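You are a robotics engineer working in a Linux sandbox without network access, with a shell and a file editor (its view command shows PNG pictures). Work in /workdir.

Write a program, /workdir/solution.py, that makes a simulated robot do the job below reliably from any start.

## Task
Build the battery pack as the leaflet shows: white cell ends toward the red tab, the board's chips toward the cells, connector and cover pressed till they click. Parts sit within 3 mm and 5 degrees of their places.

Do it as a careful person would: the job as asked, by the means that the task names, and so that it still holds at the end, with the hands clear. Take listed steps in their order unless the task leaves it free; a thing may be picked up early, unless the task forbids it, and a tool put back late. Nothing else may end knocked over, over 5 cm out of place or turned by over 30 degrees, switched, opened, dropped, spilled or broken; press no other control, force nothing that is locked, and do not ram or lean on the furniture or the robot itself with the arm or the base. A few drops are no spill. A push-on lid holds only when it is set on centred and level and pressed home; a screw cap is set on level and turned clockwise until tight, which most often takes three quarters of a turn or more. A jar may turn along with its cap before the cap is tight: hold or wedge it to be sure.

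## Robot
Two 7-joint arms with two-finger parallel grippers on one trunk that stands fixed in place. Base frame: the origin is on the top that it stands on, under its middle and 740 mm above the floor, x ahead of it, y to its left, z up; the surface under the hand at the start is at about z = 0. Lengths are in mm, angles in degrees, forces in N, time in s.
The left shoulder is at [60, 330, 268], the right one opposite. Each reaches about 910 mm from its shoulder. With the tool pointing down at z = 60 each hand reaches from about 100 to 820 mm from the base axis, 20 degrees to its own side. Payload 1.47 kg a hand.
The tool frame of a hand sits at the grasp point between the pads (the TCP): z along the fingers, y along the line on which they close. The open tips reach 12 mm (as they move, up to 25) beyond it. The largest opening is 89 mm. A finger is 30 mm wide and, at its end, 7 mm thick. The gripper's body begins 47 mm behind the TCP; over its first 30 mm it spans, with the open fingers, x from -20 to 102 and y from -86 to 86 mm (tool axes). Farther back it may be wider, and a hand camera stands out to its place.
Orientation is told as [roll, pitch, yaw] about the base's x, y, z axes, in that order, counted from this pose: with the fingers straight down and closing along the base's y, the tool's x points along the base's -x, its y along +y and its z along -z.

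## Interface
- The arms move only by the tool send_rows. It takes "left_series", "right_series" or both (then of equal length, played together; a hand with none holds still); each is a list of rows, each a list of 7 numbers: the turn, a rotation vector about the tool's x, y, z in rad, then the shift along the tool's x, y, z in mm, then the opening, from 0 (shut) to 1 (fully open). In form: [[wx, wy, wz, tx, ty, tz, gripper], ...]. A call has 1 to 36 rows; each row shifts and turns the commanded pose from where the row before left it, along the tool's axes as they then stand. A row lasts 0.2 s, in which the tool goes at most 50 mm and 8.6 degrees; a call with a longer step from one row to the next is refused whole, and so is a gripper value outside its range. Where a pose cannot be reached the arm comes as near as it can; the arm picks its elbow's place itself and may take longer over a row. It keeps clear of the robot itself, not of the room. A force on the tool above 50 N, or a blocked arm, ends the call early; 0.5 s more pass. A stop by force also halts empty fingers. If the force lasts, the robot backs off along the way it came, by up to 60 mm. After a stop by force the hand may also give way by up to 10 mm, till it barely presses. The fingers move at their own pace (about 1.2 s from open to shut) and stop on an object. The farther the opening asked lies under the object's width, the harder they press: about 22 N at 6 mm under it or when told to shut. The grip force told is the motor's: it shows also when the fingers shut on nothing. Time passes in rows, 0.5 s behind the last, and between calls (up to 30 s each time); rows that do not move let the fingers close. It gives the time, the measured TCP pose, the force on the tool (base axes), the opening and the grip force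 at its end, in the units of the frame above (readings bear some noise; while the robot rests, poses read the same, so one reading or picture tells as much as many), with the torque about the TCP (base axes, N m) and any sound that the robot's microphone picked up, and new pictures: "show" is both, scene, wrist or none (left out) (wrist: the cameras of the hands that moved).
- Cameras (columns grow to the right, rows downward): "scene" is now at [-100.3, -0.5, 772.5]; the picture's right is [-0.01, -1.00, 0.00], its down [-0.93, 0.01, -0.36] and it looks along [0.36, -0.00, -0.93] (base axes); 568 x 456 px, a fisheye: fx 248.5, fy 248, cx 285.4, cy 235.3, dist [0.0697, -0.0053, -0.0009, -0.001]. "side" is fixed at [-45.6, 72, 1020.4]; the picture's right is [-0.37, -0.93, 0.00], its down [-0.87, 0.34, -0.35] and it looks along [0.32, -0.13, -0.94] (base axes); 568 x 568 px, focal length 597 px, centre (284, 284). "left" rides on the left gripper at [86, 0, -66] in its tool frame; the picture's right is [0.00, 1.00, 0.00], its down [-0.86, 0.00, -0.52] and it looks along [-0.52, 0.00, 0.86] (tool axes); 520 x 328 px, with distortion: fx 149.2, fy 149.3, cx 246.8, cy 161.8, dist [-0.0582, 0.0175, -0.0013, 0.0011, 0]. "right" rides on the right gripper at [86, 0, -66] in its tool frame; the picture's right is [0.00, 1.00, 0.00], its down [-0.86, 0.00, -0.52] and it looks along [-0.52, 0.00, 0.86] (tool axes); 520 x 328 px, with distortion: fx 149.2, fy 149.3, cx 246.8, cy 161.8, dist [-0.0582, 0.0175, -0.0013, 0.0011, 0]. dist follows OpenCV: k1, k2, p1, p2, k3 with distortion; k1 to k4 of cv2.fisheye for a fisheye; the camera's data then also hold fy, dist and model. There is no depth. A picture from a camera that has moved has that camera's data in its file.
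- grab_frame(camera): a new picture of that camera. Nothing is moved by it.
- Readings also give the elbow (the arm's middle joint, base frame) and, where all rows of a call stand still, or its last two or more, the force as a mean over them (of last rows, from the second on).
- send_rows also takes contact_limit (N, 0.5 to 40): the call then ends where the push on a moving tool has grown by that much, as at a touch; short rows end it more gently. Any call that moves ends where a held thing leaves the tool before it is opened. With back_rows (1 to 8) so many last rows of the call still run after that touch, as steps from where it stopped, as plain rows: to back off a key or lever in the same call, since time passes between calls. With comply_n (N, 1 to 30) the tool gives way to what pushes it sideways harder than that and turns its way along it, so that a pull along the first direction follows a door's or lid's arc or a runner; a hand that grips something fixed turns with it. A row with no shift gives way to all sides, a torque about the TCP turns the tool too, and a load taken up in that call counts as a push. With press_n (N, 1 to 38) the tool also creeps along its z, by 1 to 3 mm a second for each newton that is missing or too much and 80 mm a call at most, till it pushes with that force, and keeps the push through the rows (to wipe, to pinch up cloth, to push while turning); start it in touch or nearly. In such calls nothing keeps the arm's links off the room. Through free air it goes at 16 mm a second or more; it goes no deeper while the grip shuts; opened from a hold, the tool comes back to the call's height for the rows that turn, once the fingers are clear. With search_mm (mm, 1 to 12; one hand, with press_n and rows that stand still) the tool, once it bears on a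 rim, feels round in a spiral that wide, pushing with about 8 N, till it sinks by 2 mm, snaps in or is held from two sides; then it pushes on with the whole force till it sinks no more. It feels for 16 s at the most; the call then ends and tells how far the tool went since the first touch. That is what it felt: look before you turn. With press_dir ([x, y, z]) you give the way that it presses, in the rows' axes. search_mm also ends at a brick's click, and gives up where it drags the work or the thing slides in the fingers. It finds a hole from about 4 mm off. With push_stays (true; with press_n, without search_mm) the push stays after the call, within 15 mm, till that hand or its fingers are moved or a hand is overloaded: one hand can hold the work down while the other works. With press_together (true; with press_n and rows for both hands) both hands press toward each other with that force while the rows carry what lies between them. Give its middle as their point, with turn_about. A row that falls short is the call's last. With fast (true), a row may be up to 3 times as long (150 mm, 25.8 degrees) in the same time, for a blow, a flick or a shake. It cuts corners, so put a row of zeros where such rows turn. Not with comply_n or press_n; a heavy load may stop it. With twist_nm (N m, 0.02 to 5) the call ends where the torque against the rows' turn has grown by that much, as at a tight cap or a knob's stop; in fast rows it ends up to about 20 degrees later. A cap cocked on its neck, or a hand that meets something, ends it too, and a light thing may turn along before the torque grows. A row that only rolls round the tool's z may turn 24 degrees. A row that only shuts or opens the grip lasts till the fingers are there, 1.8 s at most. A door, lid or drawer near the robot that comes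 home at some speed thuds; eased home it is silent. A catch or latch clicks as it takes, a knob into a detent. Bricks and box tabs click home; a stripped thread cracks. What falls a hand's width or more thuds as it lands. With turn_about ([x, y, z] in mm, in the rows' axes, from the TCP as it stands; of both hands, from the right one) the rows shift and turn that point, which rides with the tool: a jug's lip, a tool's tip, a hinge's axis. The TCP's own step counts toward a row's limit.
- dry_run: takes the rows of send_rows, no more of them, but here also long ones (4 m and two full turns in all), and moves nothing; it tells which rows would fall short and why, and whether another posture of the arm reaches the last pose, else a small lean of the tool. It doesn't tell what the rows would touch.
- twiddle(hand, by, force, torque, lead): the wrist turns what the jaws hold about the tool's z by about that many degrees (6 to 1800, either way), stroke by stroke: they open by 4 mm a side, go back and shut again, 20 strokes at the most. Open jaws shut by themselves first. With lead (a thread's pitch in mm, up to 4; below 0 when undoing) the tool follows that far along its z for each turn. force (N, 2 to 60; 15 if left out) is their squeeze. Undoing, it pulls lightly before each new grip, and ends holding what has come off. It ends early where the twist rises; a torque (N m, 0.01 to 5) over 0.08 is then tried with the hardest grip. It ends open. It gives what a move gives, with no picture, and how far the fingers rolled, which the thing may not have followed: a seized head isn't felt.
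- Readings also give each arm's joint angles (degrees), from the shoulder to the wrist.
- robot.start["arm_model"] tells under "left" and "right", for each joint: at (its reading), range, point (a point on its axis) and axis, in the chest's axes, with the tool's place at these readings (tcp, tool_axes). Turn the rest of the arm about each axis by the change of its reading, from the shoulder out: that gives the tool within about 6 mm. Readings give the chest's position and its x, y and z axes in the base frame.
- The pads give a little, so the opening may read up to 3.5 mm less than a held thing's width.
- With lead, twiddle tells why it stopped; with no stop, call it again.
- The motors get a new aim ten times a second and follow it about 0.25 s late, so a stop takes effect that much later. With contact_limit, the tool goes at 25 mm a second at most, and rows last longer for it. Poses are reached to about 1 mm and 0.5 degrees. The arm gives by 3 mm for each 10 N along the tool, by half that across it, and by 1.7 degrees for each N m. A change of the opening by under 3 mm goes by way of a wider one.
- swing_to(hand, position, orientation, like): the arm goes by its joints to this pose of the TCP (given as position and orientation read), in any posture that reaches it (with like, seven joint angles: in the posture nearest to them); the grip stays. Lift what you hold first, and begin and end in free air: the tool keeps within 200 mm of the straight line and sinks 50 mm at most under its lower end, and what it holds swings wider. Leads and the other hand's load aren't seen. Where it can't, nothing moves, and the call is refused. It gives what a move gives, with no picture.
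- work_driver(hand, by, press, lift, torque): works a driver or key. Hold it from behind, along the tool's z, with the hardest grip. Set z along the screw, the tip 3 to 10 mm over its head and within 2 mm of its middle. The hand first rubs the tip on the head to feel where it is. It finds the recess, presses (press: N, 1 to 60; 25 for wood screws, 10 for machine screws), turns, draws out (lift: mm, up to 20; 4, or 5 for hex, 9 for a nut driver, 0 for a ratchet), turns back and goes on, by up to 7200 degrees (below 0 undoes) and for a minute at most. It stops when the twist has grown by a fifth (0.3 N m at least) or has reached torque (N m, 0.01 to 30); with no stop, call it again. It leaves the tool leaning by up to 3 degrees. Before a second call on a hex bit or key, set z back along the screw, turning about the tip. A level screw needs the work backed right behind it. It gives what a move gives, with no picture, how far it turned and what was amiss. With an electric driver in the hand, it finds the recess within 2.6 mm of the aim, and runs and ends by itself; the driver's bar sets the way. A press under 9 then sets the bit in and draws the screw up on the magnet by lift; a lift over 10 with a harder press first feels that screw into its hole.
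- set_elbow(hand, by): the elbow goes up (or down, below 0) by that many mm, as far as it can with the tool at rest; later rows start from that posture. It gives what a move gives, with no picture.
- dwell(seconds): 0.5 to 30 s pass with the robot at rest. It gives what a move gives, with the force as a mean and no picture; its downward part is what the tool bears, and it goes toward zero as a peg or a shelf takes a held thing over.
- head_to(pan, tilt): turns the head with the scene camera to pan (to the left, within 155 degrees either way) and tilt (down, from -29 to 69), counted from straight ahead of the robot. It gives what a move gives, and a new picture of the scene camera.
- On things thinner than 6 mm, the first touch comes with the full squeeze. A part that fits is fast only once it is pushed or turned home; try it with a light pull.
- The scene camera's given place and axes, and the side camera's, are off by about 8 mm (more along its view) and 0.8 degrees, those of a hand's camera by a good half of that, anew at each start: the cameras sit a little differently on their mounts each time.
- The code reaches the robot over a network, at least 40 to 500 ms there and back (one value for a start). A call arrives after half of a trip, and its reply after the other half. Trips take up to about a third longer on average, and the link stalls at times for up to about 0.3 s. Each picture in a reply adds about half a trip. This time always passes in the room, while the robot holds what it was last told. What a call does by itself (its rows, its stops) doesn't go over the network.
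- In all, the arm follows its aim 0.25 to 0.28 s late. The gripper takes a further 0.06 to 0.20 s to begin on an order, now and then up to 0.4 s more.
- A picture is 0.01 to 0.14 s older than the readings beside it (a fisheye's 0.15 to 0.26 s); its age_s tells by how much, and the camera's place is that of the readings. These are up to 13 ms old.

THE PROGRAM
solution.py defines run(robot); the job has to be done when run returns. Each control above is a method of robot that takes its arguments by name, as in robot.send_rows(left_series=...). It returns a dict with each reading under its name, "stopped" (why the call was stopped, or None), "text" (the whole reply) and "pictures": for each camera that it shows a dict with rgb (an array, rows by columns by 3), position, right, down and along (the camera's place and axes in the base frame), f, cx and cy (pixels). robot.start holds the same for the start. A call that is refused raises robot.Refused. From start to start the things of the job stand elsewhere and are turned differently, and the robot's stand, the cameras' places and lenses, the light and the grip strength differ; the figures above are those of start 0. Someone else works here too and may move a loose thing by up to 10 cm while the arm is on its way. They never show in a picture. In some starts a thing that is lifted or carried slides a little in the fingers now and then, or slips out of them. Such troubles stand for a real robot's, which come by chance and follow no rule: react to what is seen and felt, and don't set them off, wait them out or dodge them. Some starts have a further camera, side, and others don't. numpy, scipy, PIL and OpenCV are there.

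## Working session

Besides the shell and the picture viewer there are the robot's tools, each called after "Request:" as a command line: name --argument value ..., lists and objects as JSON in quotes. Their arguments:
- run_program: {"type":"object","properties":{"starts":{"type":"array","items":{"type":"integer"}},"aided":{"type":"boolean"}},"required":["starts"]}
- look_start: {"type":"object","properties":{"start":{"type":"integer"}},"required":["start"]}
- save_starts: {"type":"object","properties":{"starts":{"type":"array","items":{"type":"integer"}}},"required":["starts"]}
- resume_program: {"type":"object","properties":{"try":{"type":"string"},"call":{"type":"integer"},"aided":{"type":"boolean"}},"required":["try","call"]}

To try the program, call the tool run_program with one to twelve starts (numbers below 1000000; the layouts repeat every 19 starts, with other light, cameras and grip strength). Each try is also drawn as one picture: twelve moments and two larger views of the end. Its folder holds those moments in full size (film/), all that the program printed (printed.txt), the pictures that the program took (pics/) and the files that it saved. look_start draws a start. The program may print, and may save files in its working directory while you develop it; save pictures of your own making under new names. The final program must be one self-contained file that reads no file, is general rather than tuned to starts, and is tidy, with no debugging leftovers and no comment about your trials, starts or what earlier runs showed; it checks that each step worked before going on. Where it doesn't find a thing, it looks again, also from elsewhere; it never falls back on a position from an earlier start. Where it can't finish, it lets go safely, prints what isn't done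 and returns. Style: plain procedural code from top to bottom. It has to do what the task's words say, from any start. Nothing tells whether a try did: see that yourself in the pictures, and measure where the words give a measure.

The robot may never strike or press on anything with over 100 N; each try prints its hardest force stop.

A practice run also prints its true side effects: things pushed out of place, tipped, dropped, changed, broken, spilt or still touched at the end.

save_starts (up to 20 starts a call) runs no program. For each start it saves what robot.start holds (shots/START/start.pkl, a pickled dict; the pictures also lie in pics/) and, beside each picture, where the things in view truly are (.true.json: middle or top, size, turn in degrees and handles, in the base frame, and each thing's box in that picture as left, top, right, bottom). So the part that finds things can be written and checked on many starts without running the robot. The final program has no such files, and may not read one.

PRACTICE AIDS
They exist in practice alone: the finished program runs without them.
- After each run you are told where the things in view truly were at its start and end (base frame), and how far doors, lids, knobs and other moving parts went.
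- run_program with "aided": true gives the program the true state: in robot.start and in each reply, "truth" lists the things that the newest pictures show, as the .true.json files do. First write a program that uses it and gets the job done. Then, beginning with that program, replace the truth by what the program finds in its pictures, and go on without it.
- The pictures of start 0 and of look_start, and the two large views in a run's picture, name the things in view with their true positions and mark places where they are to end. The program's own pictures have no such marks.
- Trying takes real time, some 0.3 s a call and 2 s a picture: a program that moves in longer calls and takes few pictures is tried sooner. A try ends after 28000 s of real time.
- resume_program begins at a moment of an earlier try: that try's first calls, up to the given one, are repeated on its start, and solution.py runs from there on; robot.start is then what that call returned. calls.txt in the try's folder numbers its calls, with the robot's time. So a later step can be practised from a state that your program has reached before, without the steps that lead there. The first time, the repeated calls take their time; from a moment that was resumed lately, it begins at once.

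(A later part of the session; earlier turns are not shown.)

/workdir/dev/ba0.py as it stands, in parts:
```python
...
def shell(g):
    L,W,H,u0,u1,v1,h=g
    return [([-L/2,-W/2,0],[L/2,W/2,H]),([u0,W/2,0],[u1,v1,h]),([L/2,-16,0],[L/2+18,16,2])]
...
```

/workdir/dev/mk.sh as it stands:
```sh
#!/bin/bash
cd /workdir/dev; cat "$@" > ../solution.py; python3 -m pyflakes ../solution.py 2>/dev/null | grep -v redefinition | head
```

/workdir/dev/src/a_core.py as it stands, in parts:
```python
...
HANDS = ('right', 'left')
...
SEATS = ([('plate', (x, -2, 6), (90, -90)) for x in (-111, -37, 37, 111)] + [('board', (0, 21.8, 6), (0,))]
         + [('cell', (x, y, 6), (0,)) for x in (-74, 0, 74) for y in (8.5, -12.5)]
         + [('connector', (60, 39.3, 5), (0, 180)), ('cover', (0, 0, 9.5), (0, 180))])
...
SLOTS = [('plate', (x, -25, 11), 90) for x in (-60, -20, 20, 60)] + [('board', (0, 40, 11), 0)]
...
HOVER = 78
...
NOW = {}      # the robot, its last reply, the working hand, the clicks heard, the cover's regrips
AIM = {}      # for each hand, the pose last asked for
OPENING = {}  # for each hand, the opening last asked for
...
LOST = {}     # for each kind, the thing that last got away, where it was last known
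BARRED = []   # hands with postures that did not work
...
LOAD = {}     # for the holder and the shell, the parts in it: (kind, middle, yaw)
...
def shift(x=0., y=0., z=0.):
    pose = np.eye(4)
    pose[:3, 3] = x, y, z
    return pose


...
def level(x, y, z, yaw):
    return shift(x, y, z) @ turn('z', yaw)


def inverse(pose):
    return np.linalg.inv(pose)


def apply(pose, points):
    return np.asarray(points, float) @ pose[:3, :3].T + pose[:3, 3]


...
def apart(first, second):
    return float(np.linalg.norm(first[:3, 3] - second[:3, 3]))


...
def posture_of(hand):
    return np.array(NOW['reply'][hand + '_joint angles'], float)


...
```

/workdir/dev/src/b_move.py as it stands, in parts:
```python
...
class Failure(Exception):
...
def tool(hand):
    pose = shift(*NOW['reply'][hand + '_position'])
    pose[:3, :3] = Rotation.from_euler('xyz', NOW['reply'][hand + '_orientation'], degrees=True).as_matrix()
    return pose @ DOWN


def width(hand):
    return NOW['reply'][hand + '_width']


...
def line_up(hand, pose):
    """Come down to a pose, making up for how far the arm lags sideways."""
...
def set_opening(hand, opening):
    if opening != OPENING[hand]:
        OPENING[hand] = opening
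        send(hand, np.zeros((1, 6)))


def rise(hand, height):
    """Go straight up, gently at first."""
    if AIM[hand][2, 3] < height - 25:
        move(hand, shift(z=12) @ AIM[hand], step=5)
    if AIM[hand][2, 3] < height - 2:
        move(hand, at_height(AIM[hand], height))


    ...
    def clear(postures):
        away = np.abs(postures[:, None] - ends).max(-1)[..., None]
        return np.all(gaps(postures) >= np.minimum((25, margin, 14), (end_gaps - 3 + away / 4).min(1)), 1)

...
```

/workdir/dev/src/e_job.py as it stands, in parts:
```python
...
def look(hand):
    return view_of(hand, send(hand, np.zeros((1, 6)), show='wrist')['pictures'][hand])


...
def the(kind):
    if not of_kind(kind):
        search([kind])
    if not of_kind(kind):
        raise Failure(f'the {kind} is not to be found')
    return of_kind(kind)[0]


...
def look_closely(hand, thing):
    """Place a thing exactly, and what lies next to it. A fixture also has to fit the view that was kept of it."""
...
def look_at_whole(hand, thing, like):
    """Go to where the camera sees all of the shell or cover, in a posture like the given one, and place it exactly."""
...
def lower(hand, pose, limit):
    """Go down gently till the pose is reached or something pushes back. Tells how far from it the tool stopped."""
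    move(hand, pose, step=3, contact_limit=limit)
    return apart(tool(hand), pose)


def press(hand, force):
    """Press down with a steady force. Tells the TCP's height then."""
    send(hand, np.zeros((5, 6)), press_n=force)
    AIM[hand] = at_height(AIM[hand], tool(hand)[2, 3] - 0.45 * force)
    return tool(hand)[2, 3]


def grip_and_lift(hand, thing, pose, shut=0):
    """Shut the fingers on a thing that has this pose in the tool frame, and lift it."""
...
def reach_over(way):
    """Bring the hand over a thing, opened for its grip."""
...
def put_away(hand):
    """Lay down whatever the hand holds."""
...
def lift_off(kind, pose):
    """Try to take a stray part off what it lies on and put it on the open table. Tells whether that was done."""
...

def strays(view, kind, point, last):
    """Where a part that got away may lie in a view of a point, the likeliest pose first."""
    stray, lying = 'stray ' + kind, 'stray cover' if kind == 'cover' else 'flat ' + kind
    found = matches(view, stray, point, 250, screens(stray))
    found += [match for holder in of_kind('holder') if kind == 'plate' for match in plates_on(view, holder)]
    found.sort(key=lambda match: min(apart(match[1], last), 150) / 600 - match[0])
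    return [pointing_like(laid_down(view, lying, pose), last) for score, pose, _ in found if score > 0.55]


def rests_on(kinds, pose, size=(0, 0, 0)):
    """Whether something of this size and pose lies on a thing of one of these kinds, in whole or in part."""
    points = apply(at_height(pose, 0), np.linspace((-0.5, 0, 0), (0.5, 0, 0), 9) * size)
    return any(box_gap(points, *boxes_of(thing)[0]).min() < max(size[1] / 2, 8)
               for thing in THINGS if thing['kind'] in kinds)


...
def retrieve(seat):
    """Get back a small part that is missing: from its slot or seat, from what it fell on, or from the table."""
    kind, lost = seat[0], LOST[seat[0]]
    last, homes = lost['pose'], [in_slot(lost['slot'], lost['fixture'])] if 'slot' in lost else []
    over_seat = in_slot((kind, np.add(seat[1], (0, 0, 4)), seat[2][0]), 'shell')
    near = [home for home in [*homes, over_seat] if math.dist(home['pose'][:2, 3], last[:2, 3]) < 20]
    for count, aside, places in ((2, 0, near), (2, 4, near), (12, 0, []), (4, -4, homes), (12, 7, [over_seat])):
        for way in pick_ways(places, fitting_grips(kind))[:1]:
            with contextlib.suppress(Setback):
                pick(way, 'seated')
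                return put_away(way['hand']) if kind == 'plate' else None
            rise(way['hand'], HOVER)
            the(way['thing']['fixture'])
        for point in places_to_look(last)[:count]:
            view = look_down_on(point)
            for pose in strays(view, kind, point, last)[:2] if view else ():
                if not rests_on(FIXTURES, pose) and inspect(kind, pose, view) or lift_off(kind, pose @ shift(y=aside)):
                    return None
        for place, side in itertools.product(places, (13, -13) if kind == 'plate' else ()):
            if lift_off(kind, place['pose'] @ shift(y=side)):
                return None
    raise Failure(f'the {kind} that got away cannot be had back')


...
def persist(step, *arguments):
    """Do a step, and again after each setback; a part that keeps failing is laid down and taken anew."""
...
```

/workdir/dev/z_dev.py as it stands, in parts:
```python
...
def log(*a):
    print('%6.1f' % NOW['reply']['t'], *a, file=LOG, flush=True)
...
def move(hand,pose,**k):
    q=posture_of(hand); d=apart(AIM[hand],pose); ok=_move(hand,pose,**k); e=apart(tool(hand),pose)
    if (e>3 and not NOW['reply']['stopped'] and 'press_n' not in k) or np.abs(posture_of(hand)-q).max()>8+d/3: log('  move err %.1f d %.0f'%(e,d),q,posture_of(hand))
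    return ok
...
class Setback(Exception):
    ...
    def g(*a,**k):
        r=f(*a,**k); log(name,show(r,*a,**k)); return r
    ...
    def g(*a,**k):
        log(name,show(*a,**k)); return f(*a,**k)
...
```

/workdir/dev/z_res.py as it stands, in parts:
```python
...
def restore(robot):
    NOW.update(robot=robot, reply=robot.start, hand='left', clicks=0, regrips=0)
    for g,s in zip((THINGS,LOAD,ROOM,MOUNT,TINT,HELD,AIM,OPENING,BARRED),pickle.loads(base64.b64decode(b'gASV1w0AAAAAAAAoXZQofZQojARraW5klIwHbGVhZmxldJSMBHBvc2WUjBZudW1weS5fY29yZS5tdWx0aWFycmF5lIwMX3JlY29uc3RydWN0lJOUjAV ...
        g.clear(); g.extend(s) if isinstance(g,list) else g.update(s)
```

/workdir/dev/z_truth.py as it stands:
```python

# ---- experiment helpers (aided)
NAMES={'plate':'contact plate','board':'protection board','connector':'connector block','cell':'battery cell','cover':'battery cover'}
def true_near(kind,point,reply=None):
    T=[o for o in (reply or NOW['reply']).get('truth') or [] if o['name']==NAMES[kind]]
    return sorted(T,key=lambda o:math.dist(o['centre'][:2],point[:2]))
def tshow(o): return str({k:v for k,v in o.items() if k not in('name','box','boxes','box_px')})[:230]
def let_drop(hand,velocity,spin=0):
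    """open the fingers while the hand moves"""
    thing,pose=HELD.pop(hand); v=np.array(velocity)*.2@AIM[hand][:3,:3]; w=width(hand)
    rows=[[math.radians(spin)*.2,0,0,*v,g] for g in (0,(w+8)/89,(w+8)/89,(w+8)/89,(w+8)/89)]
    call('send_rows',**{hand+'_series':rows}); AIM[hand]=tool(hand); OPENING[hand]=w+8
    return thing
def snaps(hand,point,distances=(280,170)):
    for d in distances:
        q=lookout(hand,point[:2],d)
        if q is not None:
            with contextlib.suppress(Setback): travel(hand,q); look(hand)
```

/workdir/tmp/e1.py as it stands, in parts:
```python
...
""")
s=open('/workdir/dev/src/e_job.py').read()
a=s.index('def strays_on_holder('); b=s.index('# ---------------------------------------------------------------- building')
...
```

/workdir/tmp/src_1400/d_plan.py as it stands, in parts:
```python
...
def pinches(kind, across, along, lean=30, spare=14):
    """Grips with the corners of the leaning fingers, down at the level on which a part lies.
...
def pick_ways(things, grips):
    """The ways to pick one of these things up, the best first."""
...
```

```bash
cd /workdir; cat runs/050_start264/log.txt | cut -c1-200; ls runs/050_start264/pics | grep png | tr '\n' ' '
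```

```text
 352.3     fit #1 cover (410.1 36.0 9.5|90.9) d (0.6 -0.3 0.0|-0.1) [80] 65
 352.3     fit #1 shell (313.2 23.5 6.0|-91.5) d (0.5 1.1 0.0|-0.1) [99] 33
 353.5    TRUE [ 60.9 -13.6   5. ] yaw -27.0 tilt 90 [3.0, 6.0]
 353.5    TRUE [-110.5   -2.2   12. ] yaw -91.0 tilt 0 [3.0, 21.0]
 361.1 lower z 33.6 of 28.1 True
 361.1 probe 30 0 0 [0.3 1.1 2.6] [0.8, 0.1, 0.7]
 362.9 press 3 N -> z 33.6 F [1.8, 0.6, 2.6] M [-0.01, -0.02, 0.0]
 362.9    pressed [0.6 0.7 2.5]
 369.4 lower z 33.9 of 28.1 True
 369.4 probe 30 0 -1.5 [-0.4  0.1  2.9] [0.4, 0.1, 1.1]
 371.1 press 3 N -> z 33.9 F [2.2, 0.9, 2.8] M [-0.01, -0.03, 0.0]
 371.1    pressed [-0.1 -0.7  2.8]
 376.8 lower z 32.0 of 28.1 True
 376.8 probe 30 0 1.5 [0.5 0.4 0.8] [0.4, -0.3, 0.2]
 378.6 press 3 N -> z 32.0 F [0.1, 0.5, 3.1] M [-0.01, 0.02, 0.02]
 378.6    pressed [-0.  -0.   0.8]
 392.4 lower z 36.1 of 28.1 True
 392.4 probe 30 2 0 [-0.  -0.6  5.4] [-0.5, 0.5, 0.6]
 394.2 press 3 N -> z 35.9 F [-1.2, 0.8, 2.7] M [0.01, -0.0, -0.02]
 394.2    pressed [ 0.9 -0.1  5.2]
 400.6 lower z 35.1 of 28.1 True
 400.6 probe 30 2 -1.5 [-2.1 -0.2  3.6] [-0.7, 0.0, 0.9]
 402.4 press 3 N -> z 35.1 F [-1.1, 1.6, 1.8] M [0.02, -0.05, 0.0]
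 402.4    pressed [-0.7  0.1  3.5]
 407.8 lower z 36.6 of 28.1 True
 407.8 probe 30 2 1.5 [-0.5 -0.4  5.7] [0.0, 0.2, 1.8]
 409.6 press 3 N -> z 36.8 F [-1.3, 1.2, 3.5] M [0.03, 0.01, 0.02]
 409.6    pressed [0.8 0.6 5.8]
 424.4 lower z 31.0 of 27.4 True
 424.4 probe 45 0 0 [-1.8 -0.7  0.9] [0.2, 0.0, 0.6]
 426.1 press 3 N -> z 30.9 F [0.8, 1.0, 2.0] M [-0.03, 0.01, -0.01]
 426.1    pressed [-2.  -1.6  0.8]
 433.0 lower z 30.8 of 27.4 True
 433.0 probe 45 0 -1.5 [ 0.7  0.  -0. ] [-1.2, 0.2, 0.0]
 434.8 press 3 N -> z 30.7 F [1.1, -0.6, 1.7] M [-0.04, -0.01, -0.03]
 434.8    pressed [ 0.7 -0.  -0.1]
 440.4 lower z 32.8 of 27.4 True
 440.4 probe 45 0 1.5 [ 0.2 -0.1  2.9] [-0.8, -0.6, 0.2]
 442.2 press 3 N -> z 30.8 F [0.6, 0.2, 2.8] M [0.01, -0.02, -0.04]
 442.2    pressed [ 0.4 -2.2  0.8]
 457.9 lower z 30.8 of 27.4 True
 457.9 probe 45 2 0 [-1.9 -0.3  0.5] [-0.1, -0.8, -0.3]
 459.7 press 3 N -> z 30.8 F [-0.8, 1.0, 3.3] M [0.04, 0.03, 0.01]
 459.7    pressed [-1.8 -0.2  0.5]
 466.6 lower z 30.8 of 27.4 True
 466.6 probe 45 2 -1.5 [0.8 0.5 0.4] [-0.5, 0.6, 0.8]
 468.4 press 3 N -> z 30.7 F [-0.9, 0.9, 3.6] M [0.01, -0.01, 0.03]
 468.4    pressed [1.2 1.  0.3]
 474.0 lower z 32.6 of 27.4 True
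 474.0 probe 45 2 1.5 [ 0.4 -0.4  2.2] [-2.9, 1.5, 4.7]
 475.8 press 3 N -> z 32.5 F [-0.2, -0.8, 2.0] M [0.03, -0.03, -0.0]
 475.8    pressed [1.  0.5 2. ]
 480.8    TRUE [ 62.9 -13.5   5. ] yaw -27.0 tilt 90 [3.0, 6.0]
 480.8    TRUE [-108.5   -2.1   12. ] yaw -91.0 tilt 0 [3.0, 21.0]
243_left.png 245_left.png 246_left.png 253_left.png 274_left.png 295_left.png 317_left.png 331_left.png 
```

```bash
cd /workdir/dev; cat > z_exp.py <<'E'

def show_truth(hand):
    look(hand); S=inverse(the('shell')['pose'])
    for o in true_near('plate',the('shell')['pose'][:3,3])[:1]:
        log('   TRUE',apply(S,o['centre'])+(0,0,6),'yaw',o['yaw'],'tilt',o.get('tilt'),o['foot_top_z'])
def corner_of(hand,grip):
    return (inverse(the('shell')['pose'])@tool(hand)@inverse(grip['pose']))[:3,3]
def run(robot):
    restore(robot); hand='left'
    for h in HANDS: AIM[h]=tool(h); OPENING[h]=round(width(h))
    LOAD['holder']=[s for s in SLOTS if s[1][0] in (20,60,0)]; BARRED.clear()
    rise(hand,HOVER); shell=the('shell')
    look_at_whole(hand,shell,posture_of(hand)); show_truth(hand)
    grips=[{**g,'pose':shift(74,-12.5,-1.5)@g['pose']} for g in pinches('flat plate',90,0,45,6)]
    way=pick_ways([shell],grips)[0]; hand=way['hand']; g=way['grip']; log(hand,way['cost'],way['above'],g['upright'])
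    reach_over(way); look_closely(hand,shell)
    for i in range(6):
        pose=shell['pose']@g['pose']
        line_up(hand,shift(z=14)@pose); lower(hand,shift(z=-1)@pose,3); log('down',corner_of(hand,g))
        press(hand,3); log('   pressed',corner_of(hand,g)); show_truth(hand)
        set_opening(hand,32); log('shut',width(hand),NOW['reply'][hand+'_grasp_force'],corner_of(hand,g),NOW['reply'][hand+'_wrist_force']); show_truth(hand)
        move(hand,shift(z=14)@pose,step=4); log('up',width(hand)); show_truth(hand)
        if width(hand)>34: break
        set_opening(hand,46)
    rise(hand,HOVER); log(width(hand)); show_truth(hand)
E
./mk.sh src/*.py z_dev.py z_truth.py z_res.py z_exp.py
```

```text
(no output)
```

Request:
resume_program --try "047_start264" --call 204 --aided true

```text
start 264: the program ran to its end; ended at 402 s after 39 calls; force stops 0; side effects: bp plate1 is still touched; picture: runs/051_start264/film.png
truly, at the start (base frame, mm): battery shell middle [323.0, 15.0, 6.0], turned -91.0 degrees; battery cell middle [72.0, 131.0, 9.0], turned -35.0 degrees; battery cell middle [110.0, 419.0, 9.0], turned 177.0 degrees; battery cell middle [537.0, 372.0, 9.0], turned -1.0 degrees; battery cell middle [116.0, 68.0, 9.0], turned 11.0 degrees; battery cell middle [222.0, 74.0, 9.0], turned -86.0 degrees; battery cell middle [455.0, 349.0, 9.0], turned 58.0 degrees; contact plate middle [235.0, -164.0, 13.0], turned -119.0 degrees; contact plate middle [215.0, -199.0, 13.0], turned -119.0 degrees; contact plate middle [196.0, -234.0, 13.0], turned -119.0 degrees; contact plate middle [177.0, -269.0, 13.0], turned -119.0 degrees; protection board middle [263.0, -248.0, 13.0], turned -119.0 degrees; connector block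 middle [149.0, -50.0, 8.0], turned -156.0 degrees; battery cover middle [410.0, 36.0, 10.0], turned -89.0 degrees; leaflet middle [565.0, 51.0, 133.0], turned -90.0 degrees; ribbed cell holder middle [320.0, 302.0, 4.0], turned -90.0 degrees
truly, at the end (base frame, mm): battery shell middle [322.0, 15.0, 6.0], turned -92.0 degrees; battery cell middle [72.0, 131.0, 9.0], turned -35.0 degrees; battery cell middle [110.0, 419.0, 9.0], turned 177.0 degrees; battery cell middle [537.0, 372.0, 9.0], turned -1.0 degrees; battery cell middle [116.0, 68.0, 9.0], turned 11.0 degrees; battery cell middle [222.0, 74.0, 9.0], turned -86.0 degrees; battery cell middle [455.0, 349.0, 9.0], turned 58.0 degrees; contact plate middle [313.0, 134.0, 12.0], turned -92.0 degrees; contact plate middle [295.0, -48.0, 52.0], turned -15.0 degrees; contact plate middle [196.0, -235.0, 13.0], turned -118.0 degrees; contact plate middle [177.0, -270.0, 13.0], turned -118.0 degrees; protection board middle [262.0, -249.0, 13.0], turned -118.0 degrees; connector block middle [149.0, -50.0, 8.0], turned -156.0 degrees; battery cover middle [410.0, 36.0, 10.0], turned -89.0 degrees; slotted plate holder middle [227.0, -230.0, 5.0], turned -119.0 degrees; leaflet middle [565.0, 51.0, 133.0], turned -90.0 degrees
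```

```bash
cd /workdir; d=$(ls -d runs/*_start264 | tail -1); echo $d; cut -c1-200 $d/log.txt; ls $d/pics | grep png | tr '\n' ' '
```

```text
runs/051_start264
 352.3     fit #1 cover (410.2 36.0 9.5|90.9) d (0.6 -0.4 0.0|-0.1) [79] 65
 352.3     fit #1 shell (313.4 23.7 6.0|-91.5) d (0.2 1.2 0.0|-0.1) [99] 36
 353.4    TRUE [ 61.1 -13.7   5. ] yaw -27.0 tilt 90 [3.0, 6.0]
 353.4 left 3.569452940590034 [   7.1   43.4   43.6  100.7    3.9   77.7 -133.2] 90
 359.1     fit #3 cover (410.2 36.0 9.5|90.9) d (0.0 0.0 0.0|0.0) [0] 0
 359.1     fit #3 shell (313.3 23.7 6.0|-91.5) d (0.0 -0.1 0.0|0.0) [99 92] 37
 363.5 lower z 33.0 of 29.1 True
 363.5 down [-0.4 -0.   3.1]
 365.3 press 3 N -> z 32.4 F [1.4, 1.5, 5.2] M [-0.14, 0.02, -0.06]
 365.3    pressed [-0.6 -1.4  2.7]
 366.2    TRUE [ 61.1 -13.7   4. ] yaw -85.0 tilt 90 [3.0, 6.0]
 367.7 shut 33.3 0.8 [-1.  -1.3  3.7] [1.2, 1.8, 5.9]
 368.7    TRUE [ 65.1 -14.6   4. ] yaw -68.0 tilt 90 [3.0, 6.0]
 370.4 up 32.8
 371.4    TRUE [ 65.1 -14.6   5. ] yaw -29.0 tilt 90 [3.0, 6.0]
 376.7 lower z 33.0 of 29.1 True
 376.7 down [-0.   0.2  2.9]
 378.5 press 3 N -> z 32.8 F [0.7, 0.7, 2.5] M [-0.06, 0.01, -0.01]
 378.5    pressed [0.2 0.2 2.8]
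 379.5    TRUE [ 66.1 -14.6   4. ] yaw -111.0 tilt 90 [3.0, 6.0]
 380.9 shut 32.2 1.1 [-0.3  0.2  3.7] [0.8, 1.3, 4.5]
 381.9    TRUE [ 70.1 -14.5   4. ] yaw -98.0 tilt 90 [3.0, 6.0]
 383.6 up 32.1
 384.6    TRUE [ 70.1 -14.5   5. ] yaw -30.0 tilt 90 [3.0, 6.0]
 390.1 lower z 32.4 of 29.1 True
 390.1 down [0.4 0.3 2.2]
 391.9 press 3 N -> z 30.2 F [1.1, 0.1, 2.3] M [-0.01, -0.02, -0.01]
 391.9    pressed [ 0.8 -3.3 -0. ]
 392.8    TRUE [ 72.1 -14.4   5. ] yaw -4.0 tilt 90 [3.0, 6.0]
 394.3 shut 39.8 21.0 [ 0.7 -2.9  0.7] [1.4, -1.5, 4.5]
 395.3    TRUE [ 75.1 -14.3   4. ] yaw -43.0 tilt 90 [3.0, 6.0]
 397.0   move err 5.3 d 15 [   7.9   48.9   42.7  101.4    0.4   72.5 -133.1] [   7.    47.2   43.6  102.2    1.1   73.5 -132.9]
 397.0 up 39.8
 398.0    TRUE [ 73.2 -16.4  18. ] yaw -17.0 tilt 90 [17.0, 20.0]
 399.4   move err 3.7 d 12 [   7.    47.1   43.6  102.2    1.1   73.5 -132.9] [   6.6   46.    44.3  101.8    1.6   74.9 -132.6]
 400.6   move err 4.8 d 22 [   6.6   46.    44.3  101.8    1.6   74.9 -132.6] [   5.4   43.6   45.6  102.     2.8   76.9 -132.2]
 400.6 39.8
 401.6    TRUE [ 72.2 -16.4  52. ] yaw -13.0 tilt 90 [50.0, 53.0]
244_left.png 246_left.png 247_left.png 251_left.png 256_left.png 259_left.png 261_left.png 267_left.png 269_left.png 271_left.png 278_left.png 280_left.png 282_left.png 285_left.png 
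```

```bash
cd /workdir/dev; python3 - <<'E'
def sub(f,a,b):
    s=open(f).read(); assert s.count(a)==1,(f,a,s.count(a)); open(f,'w').write(s.replace(a,b))
sub('src/e_job.py','''def strays(view, kind, point, last):
''','''def fish_out(pose):
    """Try to take a plate off the floor of the bay that it was seen in. Tells whether that was done.

    The corners of the leaning fingers just fit in; one that lands on the plate drags it to the middle, pinch by pinch.
    """
    shell, bays = the('shell'), [shift(*middle) for kind, middle, _ in SEATS if kind == 'cell']
    bay = min(bays, key=lambda bay: apart(shell['pose'] @ bay, pose))
    grips = [{**grip, 'pose': bay @ grip['pose'], 'cost': grip['cost'] + 6 * (grip['upright'] * bay[1, 3] < 0)}
             for grip in pinches('stray plate', 90, 0, 45, 6)]
    for way in pick_ways([shell], grips)[:1]:
        hand, grip = way['hand'], way['grip']
        reach_over(way)
        look_closely(hand, shell)
        floor = shell['pose'] @ grip['pose']
        for _ in range(5):
            set_opening(hand, grip['opening'])
            line_up(hand, shift(z=14) @ floor)
            lower(hand, shift(z=-1) @ floor, 3)
            press(hand, 3)
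            AIM[hand] = tool(hand)
            set_opening(hand, grip['shut'])
            if width(hand) > grip['shut'] + 3:
                grip_and_lift(hand, {'kind': 'stray plate', 'pose': pose}, inverse(grip['pose']) @ bay, grip['shut'])
                put_away(hand)
                return True
            rise(hand, floor[2, 3] + 14)
        rise(hand, HOVER)
    return False


def strays(view, kind, point, last):
''')
sub('src/e_job.py','''or lift_off(kind, pose @ shift(y=aside)):
                    return None
''','''or lift_off(kind, pose @ shift(y=aside)):
                    return None
                if kind == 'plate' and rests_on(['shell'], pose) and fish_out(pose):
                    return None
''')
E
echo "wrap_log('fish_out',lambda r,p:'%s %s'%(pp(inverse(the('shell')['pose'])@p),r))" >> z_dev.py
cat > z_exp.py <<'E'

def run(robot):
    restore(robot); hand='left'
    for h in HANDS: AIM[h]=tool(h); OPENING[h]=round(width(h))
    LOAD['holder']=[s for s in SLOTS if s[1][0] in (20,60,0)]; BARRED.clear()
    LOST['plate']={'kind':'plate','pose':the('shell')['pose']@level(0,-30,80,90)}
    rise(hand,HOVER)
    for seat in SEATS[1:4]: persist(fill,seat)
    persist(withdraw)
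E
./mk.sh src/*.py z_dev.py z_res.py z_exp.py
```

```text
(no output)
```

Request:
resume_program --try "047_start264" --call 120

```text
start 264: the program ran to its end; ended at 644 s after 263 calls; force stops 0; side effects: none; picture: runs/052_start264/film.png
truly, at the start (base frame, mm): battery shell middle [323.0, 15.0, 6.0], turned -91.0 degrees; battery cell middle [72.0, 131.0, 9.0], turned -35.0 degrees; battery cell middle [110.0, 419.0, 9.0], turned 177.0 degrees; battery cell middle [537.0, 372.0, 9.0], turned -1.0 degrees; battery cell middle [116.0, 68.0, 9.0], turned 11.0 degrees; battery cell middle [222.0, 74.0, 9.0], turned -86.0 degrees; battery cell middle [455.0, 349.0, 9.0], turned 58.0 degrees; contact plate middle [235.0, -164.0, 13.0], turned -119.0 degrees; contact plate middle [215.0, -199.0, 13.0], turned -119.0 degrees; contact plate middle [196.0, -234.0, 13.0], turned -119.0 degrees; contact plate middle [177.0, -269.0, 13.0], turned -119.0 degrees; protection board middle [263.0, -248.0, 13.0], turned -119.0 degrees; connector block middle [149.0, -50.0, 8.0], turned -156.0 degrees; battery cover middle [410.0, 36.0, 10.0], turned -89.0 degrees; leaflet middle [565.0, 51.0, 133.0], turned -90.0 degrees; ribbed cell holder middle [320.0, 302.0, 4.0], turned -90.0 degrees
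truly, at the end (base frame, mm): battery shell middle [325.0, 14.0, 6.0], turned -90.0 degrees; battery cell middle [72.0, 131.0, 9.0], turned -35.0 degrees; battery cell middle [110.0, 419.0, 9.0], turned 177.0 degrees; battery cell middle [537.0, 372.0, 9.0], turned -1.0 degrees; battery cell middle [116.0, 68.0, 9.0], turned 11.0 degrees; battery cell middle [222.0, 74.0, 9.0], turned -86.0 degrees; battery cell middle [455.0, 349.0, 9.0], turned 58.0 degrees; contact plate middle [312.0, 133.0, 12.0], turned -90.0 degrees; contact plate middle [312.0, 59.0, 12.0], turned 90.0 degrees; contact plate middle [311.0, -15.0, 12.0], turned 90.0 degrees; contact plate middle [311.0, -88.0, 12.0], turned -90.0 degrees; protection board middle [262.0, -249.0, 13.0], turned -119.0 degrees; connector block middle [149.0, -50.0, 8.0], turned -156.0 degrees; battery cover middle [410.0, 36.0, 10.0], turned -89.0 degrees
Setback: the plate slipped from the hand.
```

```bash
cd /workdir; d=$(ls -d runs/*_start264 | tail -1); echo $d; cut -c1-200 $d/log.txt | grep -v "    fit"; cat $d/printed.txt
```

```text
runs/052_start264
 215.3 retrieve plate (282.2 24.8 86.0|-1.4)
 217.9 strays #2 (290.3 -32.2 13.5|-84.0)
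 220.3 reach_down stray plate (290.3 -32.2 21.5|-84.0)
 224.3 lower z 39.9 of 40.3 False
 227.2 SETBACK the plate is not where it was last seen #2
 229.7 lift_off plate (290.3 -32.2 13.5|-84.0) False
 238.5   swing off 6.173230078338722 [103.7  10.7 -31.2 140.9 -72.6  38.9 134.7] [ 97.6  10.2 -25.  140.8 -73.6  39.8 135.1] None
 243.4 lower z 38.0 of 29.1 True
 245.2 press 3 N -> z 38.0 F [-1.2, -0.2, 2.4] M [0.11, -0.0, -0.03]
 252.3 lower z 38.6 of 29.1 True
 254.0 press 3 N -> z 38.0 F [-1.4, 0.6, 3.2] M [0.08, 0.01, -0.03]
 261.3 lower z 37.9 of 29.1 True
 263.1 press 3 N -> z 37.7 F [-1.6, -0.6, 3.3] M [0.03, -0.0, 0.01]
 270.2 lower z 38.0 of 29.1 True
 271.9 press 3 N -> z 37.8 F [-0.6, 0.0, 2.4] M [0.11, -0.04, 0.04]
 279.4 lower z 32.7 of 29.1 True
 281.2 press 3 N -> z 32.8 F [-1.7, 0.6, 3.0] M [0.1, -0.05, 0.04]
 286.1 fish_out (56.2 -21.1 7.5|7.5) False
 289.6 strays #4 (298.2 -40.1 13.5|84.0)
 296.6 reach_down stray plate (298.2 -40.1 21.5|84.0)
 300.7 lower z 40.8 of 40.3 False
 303.4 SETBACK the plate is not where it was last seen #4
 305.9 lift_off plate (298.2 -40.1 13.5|84.0) False
 314.7   swing off 5.366870654658403 [103.9  10.7 -31.4 140.9 -72.6  38.8 134.7] [ 98.6  10.2 -26.  140.8 -73.3  39.8 135.1] None
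 320.1 lower z 32.9 of 29.1 True
 321.8 press 3 N -> z 32.8 F [-1.5, -0.5, 2.5] M [0.06, -0.02, 0.01]
 329.4 lower z 33.0 of 29.1 True
 331.1 press 3 N -> z 32.7 F [-0.6, 0.1, 2.4] M [0.11, -0.0, 0.06]
 339.1 lower z 29.9 of 29.1 True
 340.9 press 3 N -> z 29.8 F [-1.7, 0.8, 3.2] M [-0.01, 0.0, 0.01]
 345.0 set_down (353.7 -159.8 27.1|-1.5)
 350.5 lower z 27.8 of 25.1 True
 354.4 fish_out (63.7 -13.2 7.5|175.6) True
 354.4 retrieve plate (360.3 -160.1 9.7|-91.6)
 363.4 strays #6 (358.3 -158.1 1.5|-96.0)
 366.2   swing off 3.3000000000004306 [ 33.8  -4.4  -0.  150.1  -0.   34.3 129.8] [ 30.5  -4.5   3.3 150.1   0.7  34.5 129.1] None
 367.1 inspect plate (358.3 -158.1 1.5|-96.0) -> [('flat plate', '(359.6 -158.9 1.5|-91.4)', None)]
 367.1 pick flat plate left cost 2.3 grip 0.0 (359.6 -158.9 1.5|-91.4) [  46.4   45.7    5.    76.4   19.    79.1 -137.9]
 378.3 reach_down flat plate (359.6 -159.3 1.5|-91.8)
 383.0 lower z 27.8 of 27.8 False
 387.8 meeting left [ -64.8   57.6   86.   142.6   29.9   37.3 -115.8] [ 37.8 -37.9   1.5 162.7  58.6  26.1  11.8]
 402.8 lower z 185.0 of 186.1 False
 416.4   swing off 4.00741115349242 [  57.    12.3   -0.   128.9    0.    38.8 -121.6] [  53.    12.2    4.   129.    -1.4   38.8 -120.7] None
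 420.9   STOP stopped in row 1 (right hand): the held thing left the tool; the commanded pose is now the measured one
 420.9 SETBACK the plate slipped from the hand #9
 424.1 retrieve plate (312.9 61.0 31.9|178.6)
 424.1 pick plate right cost 0.0 grip 0.0 (312.7 60.0 16.0|-1.2) [ 57.1  12.3   0.  128.9  -0.   38.8  58.2]
 431.3 reach_down plate (312.7 59.8 16.0|-1.2)
 435.6 lower z 40.1 of 39.0 False
 438.3 SETBACK the plate is not where it was last seen #11
 446.4 strays #12 (313.2 70.8 13.5|180.0) (486.7 -167.6 1.5|144.0)
 455.0 reach_down stray plate (313.2 70.8 21.5|180.0)
 459.1 lower z 40.4 of 40.3 False
 463.8 set_down (240.0 161.0 27.8|89.8)
 466.0   swing off 3.6189894083668666 [ 160.7   29.6 -101.3  152.3   12.4   60.1  132.5] [159.   33.2 -99.3 152.   16.   60.9 129.4] None
 469.3 lower z 28.6 of 25.8 True
 473.2 lift_off plate (313.2 70.8 13.5|180.0) True
 473.2 retrieve plate (240.4 159.6 9.8|179.9)
 478.7 strays #13 (239.6 159.6 1.5|180.0)
 484.9 inspect plate (239.6 159.6 1.5|180.0) -> [('flat plate', '(240.7 159.7 1.5|179.0)', None)]
 484.9 pick flat plate left cost 3.3 grip 2.0 (240.7 159.7 1.5|179.0) [ 68.3  -6.8 -11.7 152.  -20.1  61.9 -20.2]
 490.1   swing off 5.456871876425796 [ 68.3  -6.8 -11.7 152.  -20.1  61.9 -20.2] [ 62.9  -6.6  -6.2 152.  -19.5  61.6 -20.8] None
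 491.2 reach_down flat plate (240.3 160.9 1.5|178.4)
 496.1 lower z 27.6 of 27.8 False
 500.8 meeting left [-64.7  57.6  86.1 142.6  30.   37.2  64.2] [ 37.8 -37.9   1.5 162.7  58.6  26.1  11.8]
 513.5 lower z 186.4 of 186.3 False
 527.5   swing off 3.3787718327445404 [  57.1   12.3    0.   128.9    0.    38.8 -121.8] [  53.7   12.3    3.3  128.9   -0.9   38.9 -121.2] None
 534.0 lower z 36.7 of 29.0 True
 535.8 press 6 N -> z 36.6 F [-0.8, -1.7, 4.9] M [0.07, 0.08, -0.01]
 542.2 lower z 45.3 of 40.4 True
 544.0 press 5 N -> z 45.0 F [-0.6, -0.3, 5.9] M [0.07, 0.02, 0.02]
 545.6 press_home plate -0.4 True 1
 546.5 fill DONE 2 plate
 547.7   swing off 3.0714019625519526 [  49.7   11.8    0.   129.5   -0.    38.7 -129.2] [  46.6   11.8    3.   129.5   -0.7   38.7 -128.8] None
 548.7 pick plate left cost 1.0 grip 0.0 (196.0 -235.2 13.0|-28.6) [ 76.5  31.1   0.  100.   -0.   48.9  47.9]
 554.5   swing off 8.299999999999976 [37.8  3.1  0.3 97.5  0.  79.5 56.2] [30.   3.4  8.6 97.3 -0.7 79.7 57. ] None
 557.4 reach_down plate (195.6 -235.2 13.0|-28.6)
 561.6 lower z 35.8 of 36.0 False
 570.1   swing off 6.93870425040339 [  54.     6.    -0.   137.4    0.    36.6 -126.7] [  47.1    6.2    6.8  137.5   -1.2   36.4 -125.6] None
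 576.1 lower z 40.9 of 28.8 True
 577.8 press 6 N -> z 40.4 F [-1.3, 2.0, 5.4] M [-0.04, -0.06, -0.04]
 581.9 lower z 36.8 of 28.8 True
 583.7 press 6 N -> z 36.6 F [-1.9, 2.2, 5.1] M [-0.04, 0.03, 0.04]
 590.1 lower z 45.2 of 40.4 True
 591.9 press 5 N -> z 45.0 F [-1.1, 0.6, 4.1] M [-0.05, 0.03, 0.03]
 593.4 press_home plate -0.4 True 1
 594.4 fill DONE 3 plate
 596.5 pick plate left cost 9.2 grip 3.3 (176.4 -270.4 13.0|-28.6) [59.7 44.9 23.3 79.8 -9.6 64.8 53.6]
 603.7 reach_down plate (175.8 -270.0 13.0|-28.9)
 608.0 lower z 38.2 of 38.3 False
 621.5 lower z 42.9 of 31.2 True
 623.4 press 6 N -> z 42.8 F [-1.6, 2.8, 6.2] M [0.07, -0.1, -0.05]
 627.5 lower z 38.5 of 31.4 True
 629.3 press 6 N -> z 37.6 F [-0.7, 1.4, 5.4] M [0.04, 0.04, -0.01]
 637.2 lower z 45.4 of 40.4 True
 639.0 press 5 N -> z 45.1 F [-1.4, 0.7, 5.7] M [-0.0, -0.02, -0.03]
 640.7 press_home plate -0.3 True -1
 641.6 fill DONE 4 plate
Setback: the plate slipped from the hand.
```

```bash
cd /workdir/dev; ./mk.sh src/*.py; python3 lint.py; cp ../solution.py ../tmp/final_1540.py; rm -rf ../tmp/src_1540; cp -r src ../tmp/src_1540; wc -l ../solution.py; awk 'length>120' ../solution.py
```

```text
1886 ../solution.py
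```

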